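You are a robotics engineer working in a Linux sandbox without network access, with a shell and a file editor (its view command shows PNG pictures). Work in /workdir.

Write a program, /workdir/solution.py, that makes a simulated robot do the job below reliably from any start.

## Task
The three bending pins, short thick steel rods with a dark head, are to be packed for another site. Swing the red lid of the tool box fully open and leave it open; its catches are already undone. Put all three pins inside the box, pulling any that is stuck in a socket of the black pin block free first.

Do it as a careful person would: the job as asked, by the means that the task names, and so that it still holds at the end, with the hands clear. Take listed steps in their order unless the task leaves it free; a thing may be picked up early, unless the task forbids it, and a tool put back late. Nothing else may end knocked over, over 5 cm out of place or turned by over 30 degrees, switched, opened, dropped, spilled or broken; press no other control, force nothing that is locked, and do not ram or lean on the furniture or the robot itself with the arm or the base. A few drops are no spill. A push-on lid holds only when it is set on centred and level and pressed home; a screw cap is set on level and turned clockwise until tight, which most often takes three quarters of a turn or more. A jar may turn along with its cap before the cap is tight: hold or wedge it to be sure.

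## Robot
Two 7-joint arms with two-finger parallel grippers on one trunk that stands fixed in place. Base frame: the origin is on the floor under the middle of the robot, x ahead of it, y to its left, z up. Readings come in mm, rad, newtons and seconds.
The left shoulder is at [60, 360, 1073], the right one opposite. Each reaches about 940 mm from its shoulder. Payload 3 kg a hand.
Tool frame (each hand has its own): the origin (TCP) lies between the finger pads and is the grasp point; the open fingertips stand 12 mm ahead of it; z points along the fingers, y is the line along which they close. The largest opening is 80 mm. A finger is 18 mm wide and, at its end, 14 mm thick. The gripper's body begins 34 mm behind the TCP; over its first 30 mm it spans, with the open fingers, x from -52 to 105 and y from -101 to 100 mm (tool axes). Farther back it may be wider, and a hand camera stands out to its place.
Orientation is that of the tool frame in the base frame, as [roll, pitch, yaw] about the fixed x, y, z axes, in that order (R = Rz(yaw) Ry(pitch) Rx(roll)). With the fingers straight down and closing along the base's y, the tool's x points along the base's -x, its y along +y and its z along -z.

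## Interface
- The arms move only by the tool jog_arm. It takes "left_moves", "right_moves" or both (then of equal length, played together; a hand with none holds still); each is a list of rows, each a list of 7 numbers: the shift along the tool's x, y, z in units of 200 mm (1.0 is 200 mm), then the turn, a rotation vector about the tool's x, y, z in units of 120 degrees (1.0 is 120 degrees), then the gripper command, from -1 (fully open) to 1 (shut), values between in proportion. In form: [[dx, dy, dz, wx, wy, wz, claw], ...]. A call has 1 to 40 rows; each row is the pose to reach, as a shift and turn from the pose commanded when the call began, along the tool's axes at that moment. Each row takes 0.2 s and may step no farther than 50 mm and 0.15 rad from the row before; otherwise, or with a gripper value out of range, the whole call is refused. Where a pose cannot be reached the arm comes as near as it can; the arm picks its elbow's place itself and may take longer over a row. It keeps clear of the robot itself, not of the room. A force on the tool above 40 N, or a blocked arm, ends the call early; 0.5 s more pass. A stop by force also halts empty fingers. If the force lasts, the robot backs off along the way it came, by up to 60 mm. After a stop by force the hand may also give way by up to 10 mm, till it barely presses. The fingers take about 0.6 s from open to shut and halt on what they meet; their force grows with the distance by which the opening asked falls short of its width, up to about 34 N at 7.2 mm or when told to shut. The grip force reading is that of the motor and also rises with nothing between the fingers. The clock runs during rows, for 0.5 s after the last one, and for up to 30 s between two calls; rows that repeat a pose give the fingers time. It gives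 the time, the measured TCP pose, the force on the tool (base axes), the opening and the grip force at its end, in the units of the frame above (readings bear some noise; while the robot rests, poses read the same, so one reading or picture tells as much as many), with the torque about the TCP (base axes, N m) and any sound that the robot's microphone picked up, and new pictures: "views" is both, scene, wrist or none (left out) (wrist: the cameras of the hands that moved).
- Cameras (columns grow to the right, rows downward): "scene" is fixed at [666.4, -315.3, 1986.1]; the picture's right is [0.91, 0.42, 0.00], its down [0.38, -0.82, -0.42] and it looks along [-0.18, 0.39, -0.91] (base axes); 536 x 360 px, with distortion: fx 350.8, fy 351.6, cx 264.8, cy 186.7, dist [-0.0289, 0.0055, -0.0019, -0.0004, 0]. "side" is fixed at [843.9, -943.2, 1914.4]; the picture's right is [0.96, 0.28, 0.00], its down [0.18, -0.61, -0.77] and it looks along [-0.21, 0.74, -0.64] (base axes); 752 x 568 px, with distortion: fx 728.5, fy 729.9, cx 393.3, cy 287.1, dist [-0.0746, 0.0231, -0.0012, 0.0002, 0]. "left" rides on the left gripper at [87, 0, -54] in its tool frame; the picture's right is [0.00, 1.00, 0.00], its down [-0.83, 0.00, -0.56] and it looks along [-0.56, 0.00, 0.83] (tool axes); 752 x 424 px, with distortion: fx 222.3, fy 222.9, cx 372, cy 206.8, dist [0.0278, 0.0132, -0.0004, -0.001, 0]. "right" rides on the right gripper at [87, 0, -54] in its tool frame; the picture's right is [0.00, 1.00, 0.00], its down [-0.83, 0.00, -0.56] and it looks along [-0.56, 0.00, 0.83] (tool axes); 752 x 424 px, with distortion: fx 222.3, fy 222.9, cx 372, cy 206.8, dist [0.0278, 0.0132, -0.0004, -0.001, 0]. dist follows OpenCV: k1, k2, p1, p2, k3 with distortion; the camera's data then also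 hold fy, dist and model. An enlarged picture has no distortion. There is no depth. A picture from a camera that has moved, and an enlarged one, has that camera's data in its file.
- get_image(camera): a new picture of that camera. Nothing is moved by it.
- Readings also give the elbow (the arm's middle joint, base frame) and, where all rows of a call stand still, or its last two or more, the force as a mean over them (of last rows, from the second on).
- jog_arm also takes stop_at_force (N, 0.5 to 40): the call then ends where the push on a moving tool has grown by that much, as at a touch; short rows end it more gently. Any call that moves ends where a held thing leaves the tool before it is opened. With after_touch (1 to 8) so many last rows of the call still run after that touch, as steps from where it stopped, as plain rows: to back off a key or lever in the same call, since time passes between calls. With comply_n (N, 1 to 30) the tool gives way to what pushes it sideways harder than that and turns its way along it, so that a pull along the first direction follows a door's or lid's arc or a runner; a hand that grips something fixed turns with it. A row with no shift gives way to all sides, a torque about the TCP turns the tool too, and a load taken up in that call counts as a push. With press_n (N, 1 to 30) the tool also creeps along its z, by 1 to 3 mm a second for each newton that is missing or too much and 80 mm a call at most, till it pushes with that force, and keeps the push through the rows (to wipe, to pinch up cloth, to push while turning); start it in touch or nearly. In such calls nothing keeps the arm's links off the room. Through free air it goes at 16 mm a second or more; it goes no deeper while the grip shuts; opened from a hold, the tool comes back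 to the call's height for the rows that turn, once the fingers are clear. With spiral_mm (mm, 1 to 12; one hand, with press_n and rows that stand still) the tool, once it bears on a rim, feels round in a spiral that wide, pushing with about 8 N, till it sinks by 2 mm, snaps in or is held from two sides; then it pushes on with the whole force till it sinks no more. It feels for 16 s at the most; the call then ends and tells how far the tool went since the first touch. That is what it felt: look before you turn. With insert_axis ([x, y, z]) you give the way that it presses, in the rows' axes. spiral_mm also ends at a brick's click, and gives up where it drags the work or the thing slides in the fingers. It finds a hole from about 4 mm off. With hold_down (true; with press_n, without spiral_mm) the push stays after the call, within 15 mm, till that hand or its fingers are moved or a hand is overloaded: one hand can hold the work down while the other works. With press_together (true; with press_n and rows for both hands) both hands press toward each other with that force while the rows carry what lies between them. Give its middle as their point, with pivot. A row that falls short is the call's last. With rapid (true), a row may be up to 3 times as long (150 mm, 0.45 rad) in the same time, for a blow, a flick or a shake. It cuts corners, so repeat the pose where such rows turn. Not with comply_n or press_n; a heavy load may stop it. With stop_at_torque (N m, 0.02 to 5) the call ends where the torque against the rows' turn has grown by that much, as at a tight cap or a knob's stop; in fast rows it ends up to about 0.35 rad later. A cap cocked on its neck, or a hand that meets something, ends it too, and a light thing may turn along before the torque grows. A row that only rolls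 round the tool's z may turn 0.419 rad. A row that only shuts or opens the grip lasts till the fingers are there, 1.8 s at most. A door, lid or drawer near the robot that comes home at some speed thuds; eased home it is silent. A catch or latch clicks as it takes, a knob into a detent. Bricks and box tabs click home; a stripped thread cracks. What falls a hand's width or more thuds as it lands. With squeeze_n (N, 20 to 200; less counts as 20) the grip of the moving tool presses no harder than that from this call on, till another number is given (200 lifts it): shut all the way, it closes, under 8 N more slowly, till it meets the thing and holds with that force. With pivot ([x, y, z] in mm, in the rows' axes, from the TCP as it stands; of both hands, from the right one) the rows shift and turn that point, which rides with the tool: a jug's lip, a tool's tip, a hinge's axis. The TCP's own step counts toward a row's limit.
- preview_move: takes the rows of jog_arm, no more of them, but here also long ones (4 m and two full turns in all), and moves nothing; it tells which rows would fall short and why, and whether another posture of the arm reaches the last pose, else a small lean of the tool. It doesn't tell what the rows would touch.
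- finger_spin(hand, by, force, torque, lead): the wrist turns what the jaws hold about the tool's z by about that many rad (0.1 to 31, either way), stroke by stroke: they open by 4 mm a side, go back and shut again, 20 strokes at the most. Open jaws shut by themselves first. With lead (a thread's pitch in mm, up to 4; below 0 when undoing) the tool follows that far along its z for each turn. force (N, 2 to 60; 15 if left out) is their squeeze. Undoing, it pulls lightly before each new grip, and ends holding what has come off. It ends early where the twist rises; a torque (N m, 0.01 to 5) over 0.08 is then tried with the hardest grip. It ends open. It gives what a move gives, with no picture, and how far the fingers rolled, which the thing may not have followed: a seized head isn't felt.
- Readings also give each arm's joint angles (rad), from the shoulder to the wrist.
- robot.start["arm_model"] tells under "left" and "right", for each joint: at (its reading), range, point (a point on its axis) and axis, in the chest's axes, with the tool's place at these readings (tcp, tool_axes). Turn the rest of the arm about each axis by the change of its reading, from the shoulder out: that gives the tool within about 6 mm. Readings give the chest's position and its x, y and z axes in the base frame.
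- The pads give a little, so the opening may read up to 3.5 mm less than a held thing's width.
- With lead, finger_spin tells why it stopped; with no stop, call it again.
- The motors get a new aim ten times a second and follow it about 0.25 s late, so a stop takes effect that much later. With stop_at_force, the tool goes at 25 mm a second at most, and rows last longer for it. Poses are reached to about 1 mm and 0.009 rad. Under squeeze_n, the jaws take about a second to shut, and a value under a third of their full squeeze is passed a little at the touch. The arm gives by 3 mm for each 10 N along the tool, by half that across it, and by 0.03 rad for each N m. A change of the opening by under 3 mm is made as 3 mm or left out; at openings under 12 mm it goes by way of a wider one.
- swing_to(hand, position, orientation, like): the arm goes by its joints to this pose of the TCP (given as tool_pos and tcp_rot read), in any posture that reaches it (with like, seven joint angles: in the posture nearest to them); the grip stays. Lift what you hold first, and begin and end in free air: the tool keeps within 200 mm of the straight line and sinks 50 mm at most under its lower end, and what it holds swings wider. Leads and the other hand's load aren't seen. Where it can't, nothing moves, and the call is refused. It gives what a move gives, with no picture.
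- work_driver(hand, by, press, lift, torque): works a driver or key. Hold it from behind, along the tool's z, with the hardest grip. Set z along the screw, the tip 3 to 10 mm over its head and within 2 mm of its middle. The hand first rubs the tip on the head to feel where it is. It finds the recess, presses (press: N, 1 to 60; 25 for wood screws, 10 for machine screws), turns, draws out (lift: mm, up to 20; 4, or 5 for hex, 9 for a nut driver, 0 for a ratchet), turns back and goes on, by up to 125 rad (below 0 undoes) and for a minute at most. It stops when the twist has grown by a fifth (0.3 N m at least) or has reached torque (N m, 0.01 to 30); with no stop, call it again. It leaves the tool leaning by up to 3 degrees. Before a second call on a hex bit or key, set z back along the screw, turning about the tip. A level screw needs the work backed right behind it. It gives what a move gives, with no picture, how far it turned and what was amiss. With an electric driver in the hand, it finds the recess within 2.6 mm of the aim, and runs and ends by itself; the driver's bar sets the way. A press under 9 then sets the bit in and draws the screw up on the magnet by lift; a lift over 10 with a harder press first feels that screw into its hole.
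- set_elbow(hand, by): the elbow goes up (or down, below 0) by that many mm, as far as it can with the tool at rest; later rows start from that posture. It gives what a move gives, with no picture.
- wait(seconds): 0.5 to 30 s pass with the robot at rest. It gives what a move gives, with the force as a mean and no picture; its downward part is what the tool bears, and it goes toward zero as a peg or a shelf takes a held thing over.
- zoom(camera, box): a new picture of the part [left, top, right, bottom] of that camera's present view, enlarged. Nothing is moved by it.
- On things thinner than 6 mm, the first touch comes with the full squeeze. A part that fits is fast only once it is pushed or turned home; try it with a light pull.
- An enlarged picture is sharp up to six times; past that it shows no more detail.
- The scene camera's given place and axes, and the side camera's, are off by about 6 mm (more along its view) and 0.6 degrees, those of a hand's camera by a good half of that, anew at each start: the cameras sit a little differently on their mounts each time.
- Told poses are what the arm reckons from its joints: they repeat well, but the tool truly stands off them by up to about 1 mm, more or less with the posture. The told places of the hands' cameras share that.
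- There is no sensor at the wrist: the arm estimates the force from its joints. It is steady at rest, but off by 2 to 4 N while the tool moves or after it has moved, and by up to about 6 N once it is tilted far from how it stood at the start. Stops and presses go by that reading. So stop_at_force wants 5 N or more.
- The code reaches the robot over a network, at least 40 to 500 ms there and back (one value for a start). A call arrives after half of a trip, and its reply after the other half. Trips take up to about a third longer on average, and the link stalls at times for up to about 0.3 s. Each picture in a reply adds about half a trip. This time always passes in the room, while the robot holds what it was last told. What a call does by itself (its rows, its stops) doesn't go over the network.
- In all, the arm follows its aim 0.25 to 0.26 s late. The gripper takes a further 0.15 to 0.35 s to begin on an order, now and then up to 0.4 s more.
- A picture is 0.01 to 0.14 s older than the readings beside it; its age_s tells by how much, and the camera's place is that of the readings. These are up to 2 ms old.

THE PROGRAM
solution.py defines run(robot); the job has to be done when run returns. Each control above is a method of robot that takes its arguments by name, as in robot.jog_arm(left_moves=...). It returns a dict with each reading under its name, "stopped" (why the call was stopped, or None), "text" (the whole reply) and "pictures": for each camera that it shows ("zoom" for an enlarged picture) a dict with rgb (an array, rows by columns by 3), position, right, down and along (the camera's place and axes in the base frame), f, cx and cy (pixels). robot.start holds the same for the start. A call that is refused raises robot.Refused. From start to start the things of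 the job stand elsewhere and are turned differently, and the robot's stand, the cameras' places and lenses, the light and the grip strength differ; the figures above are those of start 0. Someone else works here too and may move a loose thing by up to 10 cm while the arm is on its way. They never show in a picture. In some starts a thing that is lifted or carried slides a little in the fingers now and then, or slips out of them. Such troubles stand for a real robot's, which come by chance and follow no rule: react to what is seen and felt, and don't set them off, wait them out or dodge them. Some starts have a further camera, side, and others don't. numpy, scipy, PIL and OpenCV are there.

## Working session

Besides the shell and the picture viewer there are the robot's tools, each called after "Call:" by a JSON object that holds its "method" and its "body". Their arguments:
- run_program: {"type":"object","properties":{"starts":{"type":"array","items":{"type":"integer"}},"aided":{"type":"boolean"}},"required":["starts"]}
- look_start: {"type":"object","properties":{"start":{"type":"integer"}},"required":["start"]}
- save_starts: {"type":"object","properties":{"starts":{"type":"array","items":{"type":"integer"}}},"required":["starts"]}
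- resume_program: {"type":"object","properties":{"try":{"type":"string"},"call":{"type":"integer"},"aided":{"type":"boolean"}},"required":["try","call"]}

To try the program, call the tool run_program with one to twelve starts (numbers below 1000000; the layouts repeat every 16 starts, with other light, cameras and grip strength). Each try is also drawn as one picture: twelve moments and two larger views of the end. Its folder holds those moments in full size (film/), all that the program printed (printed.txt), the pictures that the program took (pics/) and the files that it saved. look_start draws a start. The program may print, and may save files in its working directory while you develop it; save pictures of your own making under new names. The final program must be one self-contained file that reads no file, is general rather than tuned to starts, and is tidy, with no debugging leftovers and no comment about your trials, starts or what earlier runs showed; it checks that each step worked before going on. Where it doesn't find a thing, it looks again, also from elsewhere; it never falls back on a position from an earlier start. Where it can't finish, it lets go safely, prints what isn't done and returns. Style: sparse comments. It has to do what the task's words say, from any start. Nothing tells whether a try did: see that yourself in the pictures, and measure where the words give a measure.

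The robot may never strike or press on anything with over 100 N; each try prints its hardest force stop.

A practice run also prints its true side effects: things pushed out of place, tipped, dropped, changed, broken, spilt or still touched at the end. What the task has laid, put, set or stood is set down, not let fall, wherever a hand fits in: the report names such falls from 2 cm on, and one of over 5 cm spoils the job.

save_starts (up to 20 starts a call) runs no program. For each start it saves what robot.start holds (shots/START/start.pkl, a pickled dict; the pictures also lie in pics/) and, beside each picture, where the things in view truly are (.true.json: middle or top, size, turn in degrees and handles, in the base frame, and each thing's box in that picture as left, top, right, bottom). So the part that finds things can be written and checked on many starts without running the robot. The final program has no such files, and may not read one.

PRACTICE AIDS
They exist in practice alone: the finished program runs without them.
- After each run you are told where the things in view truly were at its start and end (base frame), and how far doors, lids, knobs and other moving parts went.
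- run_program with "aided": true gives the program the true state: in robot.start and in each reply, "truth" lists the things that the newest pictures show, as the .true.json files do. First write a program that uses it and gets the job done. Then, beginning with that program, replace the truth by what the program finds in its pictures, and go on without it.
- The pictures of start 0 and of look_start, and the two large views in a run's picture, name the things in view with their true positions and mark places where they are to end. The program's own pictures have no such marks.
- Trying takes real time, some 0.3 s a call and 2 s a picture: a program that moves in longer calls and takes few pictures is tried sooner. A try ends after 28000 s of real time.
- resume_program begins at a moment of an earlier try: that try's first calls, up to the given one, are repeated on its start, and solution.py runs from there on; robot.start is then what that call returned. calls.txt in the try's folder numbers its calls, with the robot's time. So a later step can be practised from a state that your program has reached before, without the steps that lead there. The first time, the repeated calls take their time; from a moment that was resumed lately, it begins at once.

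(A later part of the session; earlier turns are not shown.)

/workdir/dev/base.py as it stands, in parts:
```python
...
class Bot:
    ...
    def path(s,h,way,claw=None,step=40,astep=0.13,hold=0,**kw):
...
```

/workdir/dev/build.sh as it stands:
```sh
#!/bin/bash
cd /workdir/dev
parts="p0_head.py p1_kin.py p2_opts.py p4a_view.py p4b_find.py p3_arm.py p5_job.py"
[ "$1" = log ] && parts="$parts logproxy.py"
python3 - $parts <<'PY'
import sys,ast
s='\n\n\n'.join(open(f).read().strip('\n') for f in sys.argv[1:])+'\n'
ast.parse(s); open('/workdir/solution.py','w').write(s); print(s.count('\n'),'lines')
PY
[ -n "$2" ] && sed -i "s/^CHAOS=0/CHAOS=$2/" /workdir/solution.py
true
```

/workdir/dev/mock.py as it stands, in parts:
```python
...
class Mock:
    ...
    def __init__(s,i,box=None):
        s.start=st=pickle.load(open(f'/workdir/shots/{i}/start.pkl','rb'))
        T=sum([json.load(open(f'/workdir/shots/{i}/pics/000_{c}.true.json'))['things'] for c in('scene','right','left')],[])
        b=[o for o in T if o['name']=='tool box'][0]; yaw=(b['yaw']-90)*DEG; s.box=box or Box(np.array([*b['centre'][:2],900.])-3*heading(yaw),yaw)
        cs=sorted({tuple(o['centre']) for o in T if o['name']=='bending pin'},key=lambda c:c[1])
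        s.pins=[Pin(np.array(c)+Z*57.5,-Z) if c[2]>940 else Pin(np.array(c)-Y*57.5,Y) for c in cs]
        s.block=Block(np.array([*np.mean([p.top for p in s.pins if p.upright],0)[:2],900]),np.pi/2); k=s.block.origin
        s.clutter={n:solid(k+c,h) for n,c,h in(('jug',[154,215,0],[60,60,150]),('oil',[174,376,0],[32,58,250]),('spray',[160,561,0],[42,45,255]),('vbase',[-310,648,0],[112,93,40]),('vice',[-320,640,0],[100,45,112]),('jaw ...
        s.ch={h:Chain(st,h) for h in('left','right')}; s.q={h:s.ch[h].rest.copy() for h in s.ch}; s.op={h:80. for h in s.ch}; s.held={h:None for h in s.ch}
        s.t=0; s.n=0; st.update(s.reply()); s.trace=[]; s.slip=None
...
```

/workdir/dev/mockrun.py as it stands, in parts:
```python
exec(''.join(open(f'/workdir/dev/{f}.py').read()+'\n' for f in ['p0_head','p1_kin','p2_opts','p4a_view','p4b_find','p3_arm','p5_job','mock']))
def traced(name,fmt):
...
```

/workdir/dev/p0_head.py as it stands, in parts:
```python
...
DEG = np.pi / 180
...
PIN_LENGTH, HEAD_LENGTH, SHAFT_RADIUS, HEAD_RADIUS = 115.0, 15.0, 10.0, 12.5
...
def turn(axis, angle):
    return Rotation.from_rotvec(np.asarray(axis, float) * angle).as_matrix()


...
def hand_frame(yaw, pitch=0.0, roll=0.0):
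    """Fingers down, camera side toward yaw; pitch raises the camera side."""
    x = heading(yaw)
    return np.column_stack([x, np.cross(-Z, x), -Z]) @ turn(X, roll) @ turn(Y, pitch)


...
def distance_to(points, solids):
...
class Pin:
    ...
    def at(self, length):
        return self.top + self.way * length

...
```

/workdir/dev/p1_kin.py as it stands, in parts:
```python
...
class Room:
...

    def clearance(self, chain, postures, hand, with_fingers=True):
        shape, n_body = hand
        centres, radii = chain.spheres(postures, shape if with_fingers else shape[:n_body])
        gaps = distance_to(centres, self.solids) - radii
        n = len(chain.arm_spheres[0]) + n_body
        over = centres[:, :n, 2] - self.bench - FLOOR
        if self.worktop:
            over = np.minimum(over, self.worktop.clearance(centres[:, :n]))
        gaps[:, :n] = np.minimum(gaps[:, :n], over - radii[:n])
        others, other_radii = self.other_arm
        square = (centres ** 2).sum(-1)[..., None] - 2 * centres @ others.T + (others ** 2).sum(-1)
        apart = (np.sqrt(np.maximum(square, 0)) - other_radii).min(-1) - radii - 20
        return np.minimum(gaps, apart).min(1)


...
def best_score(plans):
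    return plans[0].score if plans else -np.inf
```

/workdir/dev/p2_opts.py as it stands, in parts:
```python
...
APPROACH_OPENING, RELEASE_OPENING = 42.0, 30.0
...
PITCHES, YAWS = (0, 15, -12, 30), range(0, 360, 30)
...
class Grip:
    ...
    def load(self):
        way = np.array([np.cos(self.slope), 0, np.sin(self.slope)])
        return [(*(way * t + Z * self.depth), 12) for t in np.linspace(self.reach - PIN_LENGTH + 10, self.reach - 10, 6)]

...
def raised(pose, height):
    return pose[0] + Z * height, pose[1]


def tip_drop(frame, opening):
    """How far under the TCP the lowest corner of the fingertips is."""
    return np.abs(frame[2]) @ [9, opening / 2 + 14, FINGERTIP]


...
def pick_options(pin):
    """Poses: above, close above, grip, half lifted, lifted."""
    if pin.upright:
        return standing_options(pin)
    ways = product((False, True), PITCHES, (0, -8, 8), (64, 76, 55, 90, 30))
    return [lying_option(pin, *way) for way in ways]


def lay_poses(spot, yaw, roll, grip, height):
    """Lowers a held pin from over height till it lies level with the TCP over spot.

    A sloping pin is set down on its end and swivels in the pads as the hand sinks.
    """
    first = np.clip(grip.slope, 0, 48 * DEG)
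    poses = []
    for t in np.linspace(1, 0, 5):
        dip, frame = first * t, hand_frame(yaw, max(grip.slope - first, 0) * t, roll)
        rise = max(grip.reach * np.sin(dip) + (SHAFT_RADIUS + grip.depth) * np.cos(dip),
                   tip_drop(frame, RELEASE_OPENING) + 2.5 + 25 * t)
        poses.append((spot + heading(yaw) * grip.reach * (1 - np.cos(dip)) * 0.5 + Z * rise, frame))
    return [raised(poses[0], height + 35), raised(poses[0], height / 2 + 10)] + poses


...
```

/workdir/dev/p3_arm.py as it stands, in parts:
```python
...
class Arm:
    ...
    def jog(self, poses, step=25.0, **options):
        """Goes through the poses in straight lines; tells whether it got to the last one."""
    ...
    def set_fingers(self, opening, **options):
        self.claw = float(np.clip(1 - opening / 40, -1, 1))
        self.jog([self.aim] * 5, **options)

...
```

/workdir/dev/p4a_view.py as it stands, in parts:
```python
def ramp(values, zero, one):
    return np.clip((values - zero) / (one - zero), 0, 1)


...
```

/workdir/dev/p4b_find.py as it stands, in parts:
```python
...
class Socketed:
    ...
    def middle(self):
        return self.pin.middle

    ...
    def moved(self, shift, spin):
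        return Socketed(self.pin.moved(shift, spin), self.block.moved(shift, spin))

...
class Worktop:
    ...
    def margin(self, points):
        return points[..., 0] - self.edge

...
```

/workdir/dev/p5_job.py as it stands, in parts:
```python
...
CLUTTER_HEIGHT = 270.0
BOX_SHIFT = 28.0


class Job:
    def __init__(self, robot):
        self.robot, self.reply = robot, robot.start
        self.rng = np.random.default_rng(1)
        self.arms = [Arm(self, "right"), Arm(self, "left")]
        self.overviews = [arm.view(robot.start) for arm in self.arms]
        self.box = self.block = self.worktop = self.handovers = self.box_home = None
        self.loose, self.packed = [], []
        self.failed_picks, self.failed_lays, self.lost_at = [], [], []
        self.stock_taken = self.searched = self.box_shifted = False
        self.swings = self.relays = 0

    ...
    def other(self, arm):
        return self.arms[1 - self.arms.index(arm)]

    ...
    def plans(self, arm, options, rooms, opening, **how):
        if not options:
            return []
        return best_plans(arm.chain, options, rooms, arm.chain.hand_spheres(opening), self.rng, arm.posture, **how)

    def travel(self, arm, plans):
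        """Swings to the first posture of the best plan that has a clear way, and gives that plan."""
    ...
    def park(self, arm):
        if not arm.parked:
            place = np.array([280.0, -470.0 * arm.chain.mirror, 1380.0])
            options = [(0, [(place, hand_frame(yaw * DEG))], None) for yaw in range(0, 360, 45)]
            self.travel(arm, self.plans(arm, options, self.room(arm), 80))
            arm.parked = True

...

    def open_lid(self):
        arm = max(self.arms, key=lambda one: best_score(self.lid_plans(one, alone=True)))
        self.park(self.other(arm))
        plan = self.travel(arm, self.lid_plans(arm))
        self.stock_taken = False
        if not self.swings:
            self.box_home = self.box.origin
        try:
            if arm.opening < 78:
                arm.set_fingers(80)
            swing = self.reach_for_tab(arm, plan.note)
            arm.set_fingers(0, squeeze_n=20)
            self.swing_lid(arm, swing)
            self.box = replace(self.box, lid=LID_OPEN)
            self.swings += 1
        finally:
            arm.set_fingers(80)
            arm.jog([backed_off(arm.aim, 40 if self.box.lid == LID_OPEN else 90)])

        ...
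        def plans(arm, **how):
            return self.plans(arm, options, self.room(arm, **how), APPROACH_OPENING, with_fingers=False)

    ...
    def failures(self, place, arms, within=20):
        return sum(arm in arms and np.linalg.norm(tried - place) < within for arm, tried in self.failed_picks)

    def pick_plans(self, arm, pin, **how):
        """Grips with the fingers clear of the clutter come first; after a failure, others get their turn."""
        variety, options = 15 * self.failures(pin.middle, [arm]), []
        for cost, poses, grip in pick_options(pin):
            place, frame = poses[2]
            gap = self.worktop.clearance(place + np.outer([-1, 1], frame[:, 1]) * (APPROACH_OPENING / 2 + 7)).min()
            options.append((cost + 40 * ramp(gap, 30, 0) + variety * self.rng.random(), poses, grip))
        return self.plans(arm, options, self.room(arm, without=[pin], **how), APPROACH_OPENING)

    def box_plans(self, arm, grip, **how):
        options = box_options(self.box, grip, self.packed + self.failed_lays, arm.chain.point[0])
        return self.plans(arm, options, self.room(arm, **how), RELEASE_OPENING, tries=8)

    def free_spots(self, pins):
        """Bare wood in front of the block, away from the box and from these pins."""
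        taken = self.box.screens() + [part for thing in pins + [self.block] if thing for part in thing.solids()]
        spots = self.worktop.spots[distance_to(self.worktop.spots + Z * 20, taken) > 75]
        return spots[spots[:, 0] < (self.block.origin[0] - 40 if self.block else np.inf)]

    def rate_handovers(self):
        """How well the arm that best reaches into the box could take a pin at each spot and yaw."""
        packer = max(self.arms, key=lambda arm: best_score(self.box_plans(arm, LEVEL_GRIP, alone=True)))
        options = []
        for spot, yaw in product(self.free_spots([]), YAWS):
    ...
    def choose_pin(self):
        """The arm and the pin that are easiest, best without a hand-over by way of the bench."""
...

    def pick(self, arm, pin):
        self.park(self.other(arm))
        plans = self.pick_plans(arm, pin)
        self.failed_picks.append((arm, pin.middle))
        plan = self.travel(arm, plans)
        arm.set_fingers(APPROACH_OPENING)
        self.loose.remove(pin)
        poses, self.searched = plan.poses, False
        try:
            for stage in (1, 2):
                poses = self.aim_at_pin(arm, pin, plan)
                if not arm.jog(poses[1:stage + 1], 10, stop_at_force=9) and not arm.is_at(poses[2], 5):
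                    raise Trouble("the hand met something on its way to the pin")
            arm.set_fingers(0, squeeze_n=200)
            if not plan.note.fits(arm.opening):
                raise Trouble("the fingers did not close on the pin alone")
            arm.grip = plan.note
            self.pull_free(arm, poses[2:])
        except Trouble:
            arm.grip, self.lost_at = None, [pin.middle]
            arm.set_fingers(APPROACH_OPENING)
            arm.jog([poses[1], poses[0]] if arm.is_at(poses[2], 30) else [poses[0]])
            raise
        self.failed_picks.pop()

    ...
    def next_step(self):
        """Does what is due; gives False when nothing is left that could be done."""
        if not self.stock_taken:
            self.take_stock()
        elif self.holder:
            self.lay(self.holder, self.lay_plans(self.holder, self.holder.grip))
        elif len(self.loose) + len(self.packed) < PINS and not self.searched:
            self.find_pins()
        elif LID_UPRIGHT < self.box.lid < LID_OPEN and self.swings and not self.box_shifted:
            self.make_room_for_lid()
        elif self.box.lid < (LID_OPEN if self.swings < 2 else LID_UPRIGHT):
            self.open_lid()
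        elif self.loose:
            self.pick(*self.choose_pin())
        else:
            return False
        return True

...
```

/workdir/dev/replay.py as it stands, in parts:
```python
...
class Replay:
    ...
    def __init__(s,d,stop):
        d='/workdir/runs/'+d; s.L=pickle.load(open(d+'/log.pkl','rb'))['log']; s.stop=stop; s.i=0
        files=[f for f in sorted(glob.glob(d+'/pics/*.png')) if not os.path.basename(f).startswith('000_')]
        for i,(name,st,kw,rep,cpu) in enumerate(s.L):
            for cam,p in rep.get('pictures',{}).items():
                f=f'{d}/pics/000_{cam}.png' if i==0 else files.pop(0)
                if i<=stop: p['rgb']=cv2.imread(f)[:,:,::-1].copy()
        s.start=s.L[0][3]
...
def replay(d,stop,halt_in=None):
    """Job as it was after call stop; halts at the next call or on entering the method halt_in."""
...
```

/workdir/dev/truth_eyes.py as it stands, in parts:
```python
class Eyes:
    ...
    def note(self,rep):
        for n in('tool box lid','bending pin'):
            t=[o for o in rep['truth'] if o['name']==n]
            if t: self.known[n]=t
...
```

View /workdir/view/a.png

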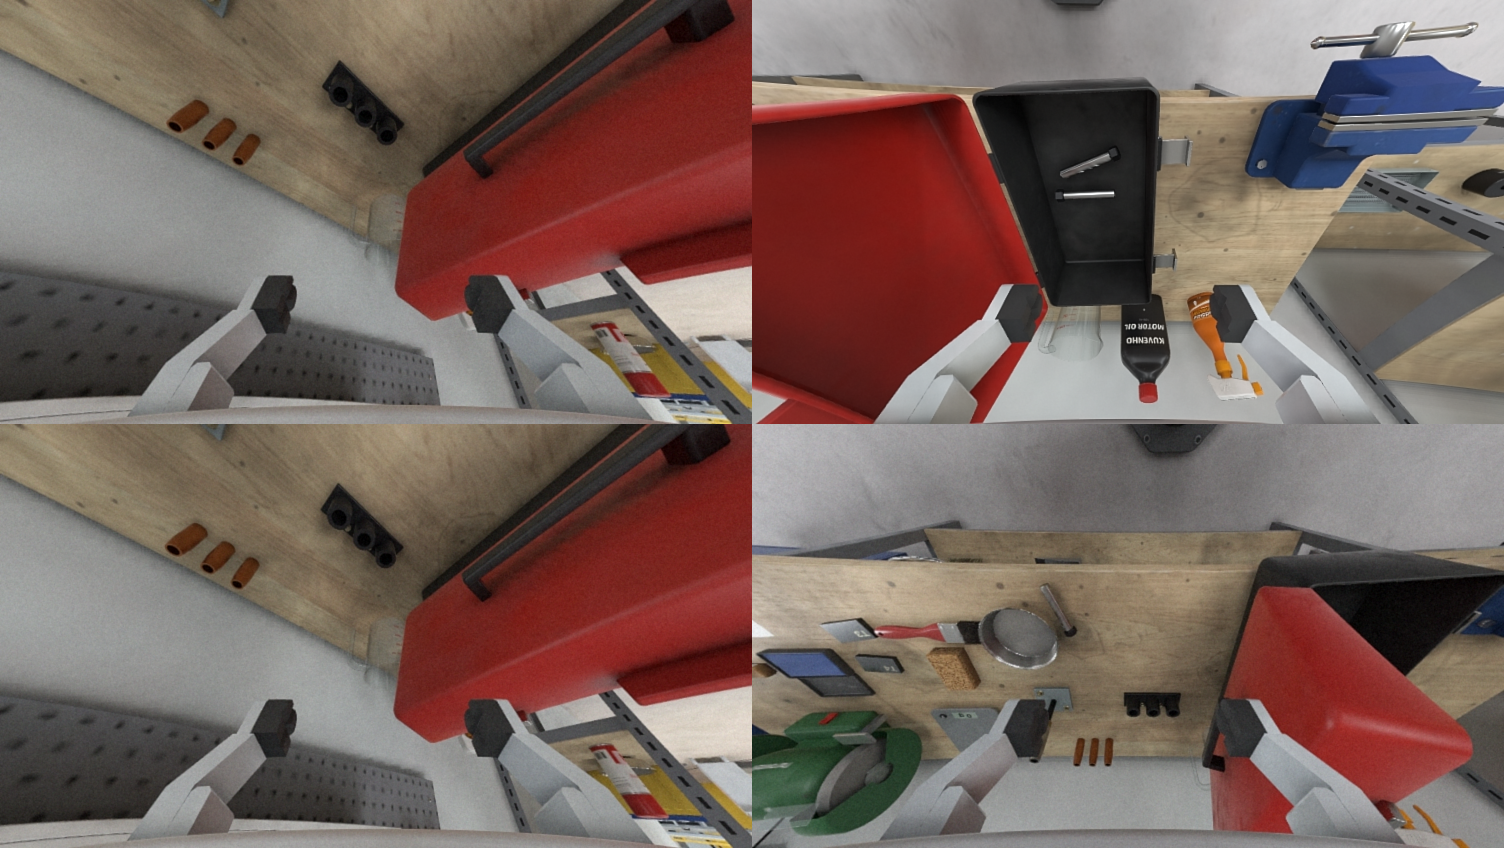

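```bash
cd /workdir/dev; python3 - <<'E'
def sub(f,a,b):
    s=open(f).read(); assert s.count(a)==1,(f,a,s.count(a)); open(f,'w').write(s.replace(a,b))
sub('p2_opts.py','''def lay_poses(spot''','''def nudge_options(pin):
    """The shut fingertips push a lying pin along its axis. Poses: above, behind its end, pushed, above."""
    options = []
    for way, length, side, pitch in product((pin.way, -pin.way), (60, 85, 110), (1, -1), PITCHES):
        frame = hand_frame(pin.yaw + side * np.pi / 2, pitch * DEG)
        start = pin.middle - way * (PIN_LENGTH / 2 + 32) + Z * (tip_drop(frame, 0) - 2), frame
        end = start[0] + way * (length + 16), frame
        options.append((abs(pitch) * 0.15, [raised(start, 110), start, end, raised(end, 110)],
                        pin.moved(way * length, np.zeros(3))))
    return options


def lay_poses(spot''')
sub('p5_job.py','''    def pick_plans(self, arm, pin, **how):
        """Grips with the fingers clear of the clutter come first; after a failure, others get their turn."""
        variety, options = 15 * self.failures(pin.middle, [arm]), []
        for cost, poses, grip in pick_options(pin):
            place, frame = poses[2]
            gap = self.worktop.clearance(place + np.outer([-1, 1], frame[:, 1]) * (APPROACH_OPENING / 2 + 7)).min()
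            options.append((cost + 40 * ramp(gap, 30, 0) + variety * self.rng.random(), poses, grip))
        return self.plans(arm, options, self.room(arm, without=[pin], **how), APPROACH_OPENING)
''','''    def pick_plans(self, arm, pin, **how):
        """Grips with the fingers clear of the clutter come first; after a failure, others get their turn."""
        variety, options = 15 * self.failures(pin.middle, [arm]), []
        for cost, poses, grip in pick_options(pin):
            place, frame = poses[2]
            gap = self.worktop.clearance(place + np.outer([-1, 1], frame[:, 1]) * (APPROACH_OPENING / 2 + 7)).min()
            options.append((cost + 40 * ramp(gap, 30, 0) + variety * self.rng.random(), poses, grip))
        return self.plans(arm, options, self.room(arm, without=[pin], **how), APPROACH_OPENING)

    def nudge_plans(self, arm, pin, **how):
        """Pushes into the open, for a lying pin that has no room for the fingers beside it."""
        room, options = self.room(arm, without=[pin], **how), []
        gap = room.gap_at(pin.middle[None])
        if pin.upright or gap > FINGER_ROOM + 15 * self.failures(pin.middle, self.arms):
            return []
        for cost, poses, pushed in nudge_options(pin):
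            ends = np.array([pushed.top, pushed.at(PIN_LENGTH)])
            track = np.linspace(poses[1][0], ends + Z * 10, 20).reshape(-1, 3)
            new_gap = room.gap_at(pushed.middle[None])
            if new_gap > gap + 15 and room.gap_at(track) > 5 and self.worktop.margin(ends).min() > 35:
                options.append((cost - 0.4 * min(new_gap, 90), poses, pushed))
        return self.plans(arm, options, room, 0, with_fingers=False)
''')
sub('p5_job.py','''    def pick(self, arm, pin):''','''    def fetch_pin(self):
        for pin in self.loose * (self.nudges < 3):
            scores = {arm: best_score(self.nudge_plans(arm, pin, alone=True)) for arm in self.arms}
            if max(scores.values()) > -np.inf:
                return self.nudge(max(scores, key=scores.get), pin)
        return self.pick(*self.choose_pin())

    def nudge(self, arm, pin):
        self.nudges += 1
        self.park(self.other(arm))
        plan = self.travel(arm, self.nudge_plans(arm, pin))
        arm.set_fingers(0, squeeze_n=20)
        self.loose.remove(pin)
        self.lost_at, self.searched = [plan.note.middle], False
        arm.jog(plan.poses[1:3], 10, stop_at_force=9)
        arm.jog([raised(arm.aim, 110)])

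    def pick(self, arm, pin):''')
sub('p5_job.py','''            self.pick(*self.choose_pin())
        else:''','''            self.fetch_pin()
        else:''')
sub('p5_job.py','self.swings = self.relays = 0','self.swings = self.relays = self.nudges = 0')
sub('p5_job.py','BOX_SHIFT = 28.0','BOX_SHIFT = 28.0\nFINGER_ROOM = 38.0')
sub('p1_kin.py','''    def clearance(self, chain, postures''','''    def gap_at(self, points):
        return min(distance_to(points, self.solids).min(), self.worktop.clearance(points).min())

    def clearance(self, chain, postures''')
s=open('mock.py').read(); s=s.replace("('dish',[-178,-280,0],[68,75,42])","('dish',[-220,-280,0],[68,75,42])"); open('mock.py','w').write(s)
E
cat > t_p1.py <<'E'
from replay import *
import sys
job,G=replay('020_start1133',int(sys.argv[1]),'pick')
src=''.join(open(f'/workdir/dev/{f}.py').read()+'\n' for f in ['p1_kin','p2_opts','p5_job'])
exec(src,G); job.__class__=G['Job']
pin=job.loose[0]; print(pin)
for arm in job.arms:
    for p in job.nudge_plans(arm,pin,alone=True)[:3]:
        print(arm.side,round(p.score),round(p.gap),p.note.middle,p.poses[1][0],p.poses[1][1][:,2])
E
python3 t_p1.py 250 2>&1 | tail -8; ./build.sh log
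```

```text
Trouble: the pin slipped out of the fingers
Trouble: the pin slipped out of the fingers
Trouble: the pin slipped out of the fingers
Trouble: the pin slipped out of the fingers
Pin(top=array([ 580.16, -314.36,  911.  ]), way=array([-0.94, -0.34,  0.  ]))
right 50 14 [ 629.49 -296.39  911.  ] [ 442.03 -364.65  921.  ] [ 0.  0. -1.]
right 49 14 [ 629.49 -296.39  911.  ] [ 442.03 -364.65  921.  ] [ 0.  0. -1.]
right 49 14 [ 629.49 -296.39  911.  ] [ 442.03 -364.65  921.  ] [ 0.  0. -1.]
1662 lines
```

Call:
{"method": "resume_program", "body": {"try": "020_start1133", "call": 236, "aided": true}}

```text
start 1133: the program ran to its end; ended at 2043 s after 716 calls; force stops 0; side effects: pin was dropped, not set down; bending pin was let fall 19 cm into its place; picture: runs/022_start1133/film.png
truly, at the start (base frame, mm): tool box lid middle [621.0, 146.0, 1067.0], turned to -0.0 degrees (shut 0.0, open 105.0); bending pin middle [798.0, -180.0, 965.0], turned 0.0 degrees; tool box middle [621.0, 145.0, 963.0], turned -177.0 degrees; bending pin middle [798.0, -80.0, 965.0], turned 0.0 degrees; bending pin middle [620.0, -267.0, 910.0], turned 0.0 degrees; right tool box catch middle [503.0, 271.0, 986.0], turned to 90.0 degrees (shut 0.0, open 90.0)
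truly, at the end (base frame, mm): tool box lid middle [627.0, -34.0, 1118.0], turned to 105.0 degrees (shut 0.0, open 105.0); bending pin middle [549.0, 136.0, 915.0], turned 23.0 degrees; tool box middle [619.0, 144.0, 963.0], turned -177.0 degrees; bending pin middle [614.0, 122.0, 915.0], turned -179.0 degrees; bending pin middle [527.0, -332.0, 911.0], turned -72.0 degrees; vice screw bar middle [383.0, 510.0, 946.0], turned to -0.0 degrees (shut 0.0, open 200.0); vice jaw middle [458.0, 510.0, 970.0], slid to -0.0 (shut 0.0, open 80.0)
truly, parts that move: tool box lid turns from 0 (shut) to 105 (open) degrees: -0 at the start, -0 to 105 on the way, 105 at the end; right tool box catch turns from 0 (shut) to 90 (open) degrees: 90 at the start, 90 to 90 on the way, 90 at the end; left tool box catch turns from 0 (shut) to 90 (open) degrees: 90 at the start, 90 to 90 on the way, 90 at the end; vice jaw slides from 0 (shut) to 80 (open) mm: -0 at the start, -0 to -0 on the way, -0 at the end; vice screw bar turns from 0 (shut) to 200 (open) degrees: -0 at the start, -0 to -0 on the way, -0 at the end; anti-spatter spray bottle trigger turns from 0 (shut) to 20 (open) degrees: -0 at the start, -0 to -0 on the way, -0 at the end
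resumed ['chest position', 'chest axes', 'arm_model']
Trouble: the hand met something on its way to the pin
Trouble: the hand met something on its way to the pin
Trouble: the hand met something on its way to the pin
Trouble: the hand met something on its way to the pin
Trouble: the hand met something on its way to the pin
Trouble: the hand met something on its way to the pin
Trouble: the hand met something on its way to the pin
Trouble: the hand met something on its way to the pin
Trouble: the hand met something on its way to the pin
Trouble: the hand met something on its way to the pin
Trouble: the hand met something on its way to the pin
Trouble: the hand met something on its way to the pin
Trouble: the hand met something on its way to the pin
Trouble: the hand met something on its way to the pin
Trouble: the hand met something on its way to the pin
Trouble: the hand met something on its way to the pin
Not done: only 2 of the 3 pins are in the box
```

```bash
cd /workdir/dev; ls ../runs/022_start1133/pics | grep png | head -5; python3 - <<'E'
s=open('replay.py').read()
s=s.replace("f=f'{d}/pics/000_{cam}.png' if i==0 else files.pop(0)","f=f'{d}/pics/000_{cam}.png' if i==0 and len(rep['pictures'])>2 else files.pop(0)")
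open('replay.py','w').write(s)
E
cat > t_p1.py <<'E'
from replay import *
import sys
job,G=replay('022_start1133',int(sys.argv[1]),'pick')
globals().update({k:v for k,v in G.items() if not k.startswith('__')})
pin=job.loose[0]; print(pin,job.worktop.edge,job.block)
room=job.room(job.arms[0],without=[pin]); print(room.gap_at(pin.middle[None]))
for cost,poses,pushed in nudge_options(pin)[::8]:
    ends = np.array([pushed.top, pushed.at(PIN_LENGTH)])
    track = np.linspace(poses[1][0], ends + Z * 10, 20).reshape(-1, 3)
    print(pushed.middle,room.gap_at(pushed.middle[None]),room.gap_at(track),job.worktop.margin(ends).min())
cv2.imwrite('/workdir/view/a.png',cv2.resize(np.uint8(np.clip(job.worktop.to_clutter*4,0,255))[::-1,::-1],None,fx=2,fy=2))
E
python3 t_p1.py 50 2>&1 | tail -8
```

```text
1001_right.png
1006_left.png
1008_left.png
1015_right.png
1017_right.png
  File "<string>", line 1235, in look_over_bench
  File "<string>", line 1216, in look
  File "<string>", line 1195, in travel
  File "<string>", line 1116, in swing
  File "/workdir/dev/replay.py", line 18, in g
    n,st,k,rep,cpu=s.L[s.i]; assert n==name,(s.i,n,name)
                                    ^^^^^^^
AssertionError: (22, 'get_image', 'swing_to')
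```

```bash
cd /workdir/dev; python3 - <<'E'
s=open('replay.py').read()
s=s.replace("sorted(glob.glob(d+'/pics/*.png'))","sorted(glob.glob(d+'/pics/*.png'),key=lambda f:int(os.path.basename(f).split('_')[0]))")
open('replay.py','w').write(s)
E
python3 t_p1.py 50 2>&1 | tail -8
```

```text
Pin(top=array([ 579.65, -314.27,  911.  ]), way=array([-0.94, -0.35,  0.  ])) 451.0 Block(origin=array([ 797.69, -129.88,  900.  ]), yaw=np.float64(1.5707963267948966))
34.205262752974136
[ 469.43 -354.99  911.  ] 55.072679252057455 20.12461179749811 -35.505491096869946
[ 445.98 -363.66  911.  ] 73.05477397131553 20.12461179749811 -58.95620638796879
[ 422.53 -372.32  911.  ] 90.24965373894794 20.12461179749811 -82.40692167906764
[ 581.99 -313.41  911.  ] 29.698484809834994 20.12461179749811 77.05794230040442
[ 605.45 -304.74  911.  ] 20.12461179749811 21.0 100.50865759150315
[ 628.9  -296.08  911.  ] 30.886890422961002 21.840329667841555 123.959372882602
```

```bash
cd /workdir/dev; sed -i 's/(60, 85, 110), (1, -1), PITCHES/(60, 100, 140, 170), (1, -1), PITCHES/' p2_opts.py; sed -i 's/^pin=job.loose\[0\]/exec(open("p2_opts.py").read(),G); nudge_options=G["nudge_options"]; pin=job.loose[0]/' t_p1.py; python3 t_p1.py 50 2>&1 | tail -5; ./build.sh log
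```

```text
[ 366.25 -393.12  911.  ] 144.03124660989363 21.213203435596427 -138.68863837770482
[ 581.99 -313.41  911.  ] 29.698484809834994 20.12461179749811 77.05794230040442
[ 619.52 -299.55  911.  ] 24.73863375370596 21.0 114.5790867661625
[ 657.04 -285.68  911.  ] 59.39696961966999 20.12461179749811 152.1002312319206
[ 685.18 -275.29  911.  ] 84.95881355103778 21.0 180.24108958123918
1662 lines
```

View /workdir/view/a.png

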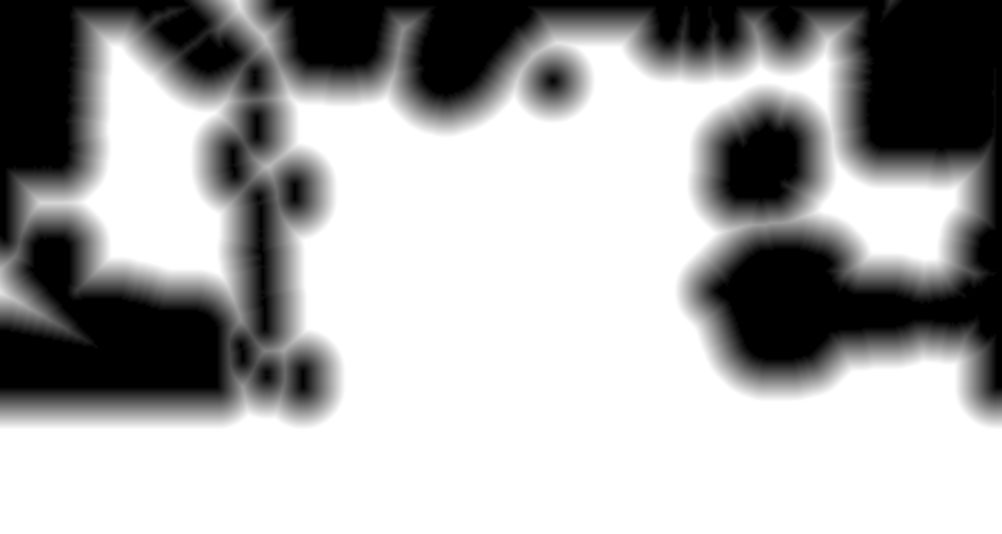

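Call:
{"method": "resume_program", "body": {"try": "020_start1133", "call": 236, "aided": true}}

```text
start 1133: the program ran to its end; ended at 764 s after 110 calls; force stops 0; side effects: none; picture: runs/023_start1133/film.png
truly, at the start (base frame, mm): tool box lid middle [621.0, 146.0, 1067.0], turned to -0.0 degrees (shut 0.0, open 105.0); bending pin middle [798.0, -180.0, 965.0], turned 0.0 degrees; tool box middle [621.0, 145.0, 963.0], turned -177.0 degrees; bending pin middle [798.0, -80.0, 965.0], turned 0.0 degrees; bending pin middle [620.0, -267.0, 910.0], turned 0.0 degrees; right tool box catch middle [503.0, 271.0, 986.0], turned to 90.0 degrees (shut 0.0, open 90.0)
truly, at the end (base frame, mm): tool box lid middle [627.0, -34.0, 1118.0], turned to 105.0 degrees (shut 0.0, open 105.0); bending pin middle [549.0, 136.0, 915.0], turned 23.0 degrees; tool box middle [619.0, 144.0, 963.0], turned -177.0 degrees; bending pin middle [614.0, 122.0, 915.0], turned -179.0 degrees; bending pin middle [672.0, 121.0, 915.0], turned 1.0 degrees; vice screw bar middle [383.0, 510.0, 946.0], turned to -0.0 degrees (shut 0.0, open 200.0); vice jaw middle [458.0, 510.0, 970.0], slid to -0.0 (shut 0.0, open 80.0)
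truly, parts that move: tool box lid turns from 0 (shut) to 105 (open) degrees: -0 at the start, -0 to 105 on the way, 105 at the end; right tool box catch turns from 0 (shut) to 90 (open) degrees: 90 at the start, 90 to 90 on the way, 90 at the end; left tool box catch turns from 0 (shut) to 90 (open) degrees: 90 at the start, 90 to 90 on the way, 90 at the end; vice jaw slides from 0 (shut) to 80 (open) mm: -0 at the start, -0 to -0 on the way, -0 at the end; vice screw bar turns from 0 (shut) to 200 (open) degrees: -0 at the start, -0 to -0 on the way, -0 at the end; anti-spatter spray bottle trigger turns from 0 (shut) to 20 (open) degrees: -0 at the start, -0 to -0 on the way, -0 at the end; parts scale tare button slides from 0 (shut) to 2 (open) mm: -0 at the start, -0 to -0 on the way, -0 at the end
resumed ['chest position', 'chest axes', 'arm_model']
Done: the lid is open and the pins are in the box
```

```bash
cd /workdir/dev; python3 events.py 023_start1133 | cut -c1-170;  python3 showlog.py 023_start1133 | grep -n "nudge" | cut -c1-150 | head -40
```

```text
023_start1133 cpu 30 max 7
   3 l take_stock [(527, -332, 911), (549, 136, 915), (614, 122, 915)]
   63 r find_pins [(549, 136, 915), (614, 122, 915), (682, -274, 910)]
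   79 r lay [(548, -239, 910), (549, 136, 915), (614, 122, 915)]
   99 l lay [(549, 136, 915), (614, 122, 915), (672, 122, 1095)]
   103 l lay [(549, 136, 915), (614, 122, 915), (672, 121, 915)]
56:55 629.3 swin r attempt/next_step/fetch_pin/nudge/travel cpu4.2 p[ 510 -145 1245] F[ 1 -2 -1] op79.9 dq0.01
57:56 631.1 swin r attempt/next_step/fetch_pin/nudge/travel cpu0.0 p[ 444 -355 1176] F[ 0 -1  0] op79.9 dq0.00
58:57 632.6 swin r attempt/next_step/fetch_pin/nudge/travel cpu0.0 p[ 442 -365 1032] F[ 1 -1  0] op79.9 dq0.02
59:58 637.1 jog_ r attempt/next_step/fetch_pin/nudge/set_fingers cpu0.0 p[ 442 -365 1031] F[ 1 -1  1] op0.0 n5
60:59 649.7 jog_ r attempt/next_step/fetch_pin/nudge cpu0.0 p[ 616 -300  922] F[-2 -2  1] op0.0 n31
61:60 651.5 jog_ r attempt/next_step/fetch_pin/nudge cpu0.0 p[ 616 -300 1031] F[ 1 -2  1] op0.0 n5
```

```bash
cd /workdir/dev; python3 - <<'E'
def sub(f,a,b):
    s=open(f).read(); assert s.count(a)==1,(f,a,s.count(a)); open(f,'w').write(s.replace(a,b))
sub('p5_job.py','''        for pin in self.loose * (self.nudges < 3):
            scores = {arm: best_score(self.nudge_plans(arm, pin, alone=True)) for arm in self.arms}
            if max(scores.values()) > -np.inf:
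                return self.nudge(max(scores, key=scores.get), pin)
        return self.pick(*self.choose_pin())
''','''        choices = [(plan.score, arm, pin) for arm, pin in product(self.arms, self.loose)
                   for plan in self.nudge_plans(arm, pin, alone=True)]
        if choices and self.nudges < 3:
            self.nudge(*max(choices, key=lambda choice: choice[0])[1:])
        else:
            self.pick(*self.choose_pin())
''')
E
cat > t_p2.py <<'E'
from replay import *
import sys,builtins
for d in sorted(glob.glob('/workdir/runs/'+sys.argv[1])):
    d=d.split('/')[-1]; L=pickle.load(open(f'/workdir/runs/{d}/log.pkl','rb'))['log']
    k=[i for i,x in enumerate(L) if 'open_lid' in x[1]][0]
    job,G=replay(d,k-1,'open_lid')
    print(d,[(p.middle.round(),job.worktop.clearance(p.middle[None]).round()) for p in job.loose if not p.upright],job.block.origin.round(),flush=True)
E
python3 t_p2.py '020_*' 2>&1 | tail -14
```

```text
020_start1120 [(array([ 619., -217.,  911.]), array([74.]))] [798. -80. 900.]
020_start1122 [(array([ 519., -268.,  911.]), array([78.]))] [ 697. -131.  900.]
020_start1123 [(array([ 571., -268.,  911.]), array([76.]))] [ 749. -132.  900.]
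020_start1125 [(array([ 571., -316.,  911.]), array([80.]))] [ 750. -180.  900.]
020_start1126 [(array([ 568., -317.,  911.]), array([78.]))] [ 745. -179.  900.]
020_start1127 [(array([ 571., -317.,  911.]), array([77.]))] [ 750. -180.  900.]
020_start1128 [(array([ 569., -268.,  911.]), array([75.]))] [ 749. -132.  900.]
020_start1130 [(array([ 572., -268.,  911.]), array([75.]))] [ 750. -131.  900.]
020_start1131 [(array([ 570., -316.,  911.]), array([80.]))] [ 748. -179.  900.]
020_start1132 [(array([ 567., -267.,  911.]), array([76.]))] [ 745. -131.  900.]
020_start1133 [(array([ 620., -267.,  911.]), array([75.]))] [ 798. -130.  900.]
020_start1134 [(array([ 570., -266.,  911.]), array([75.]))] [ 748. -129.  900.]
```

```bash
cd /workdir/dev; ./build.sh final; cat > t_tidy.py <<'E'
import ast,re,collections
src=open('/workdir/solution.py').read(); T=ast.parse(src)
names=collections.Counter(re.findall(r'[A-Za-z_]\w*',src))
defs=set()
for n in ast.walk(T):
    if isinstance(n,(ast.FunctionDef,ast.ClassDef)): defs.add(n.name)
    elif isinstance(n,ast.Name) and isinstance(n.ctx,ast.Store): defs.add(n.id)
    elif isinstance(n,ast.Attribute) and isinstance(n.ctx,ast.Store): defs.add(n.attr)
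    elif isinstance(n,ast.arg): defs.add(n.arg)
print('once:',[d for d in defs if names[d]<2])
for f in ast.walk(T):
    if isinstance(f,ast.FunctionDef):
        st={n.id for n in ast.walk(f) if isinstance(n,ast.Name) and isinstance(n.ctx,ast.Store)}|{a.arg for a in f.args.args}
        ld={n.id for n in ast.walk(f) if isinstance(n,ast.Name) and isinstance(n.ctx,ast.Load)}
        if st-ld-{'_','self'}: print(f.name,st-ld-{'_','self'})
print('long:',[(i+1,len(l)) for i,l in enumerate(src.split('\n')) if len(l)>120])
E
python3 t_tidy.py; python3 mockrun.py 3 7 2>&1 | tail -3
```

```text
1626 lines
once: ['run']
long: [(406, 121)]
3 3 288s cpu39 lidl[30 30  1]g14 |l(-12,64)g14 box(52)g12 |r(65,87)g14 relay(520,-210)g14 |l(0,64)g14 box(4)g12 |r(65,87)g14 relay(550,-180)g14 |l(-12,64)g14 box(-44)g12 #  edge114(0.00) top389
7 3 235s cpu26 lidl[30  0  1]g14 shiftlg14 lidl[30  0  1]g14 |l(65,87)g14 box(-76)g10 |r(65,87)g14 box(-10)g12 |r(0,64)g14 box(30)g14 # dish12@fetch_pin edge167(0.00) top229
```

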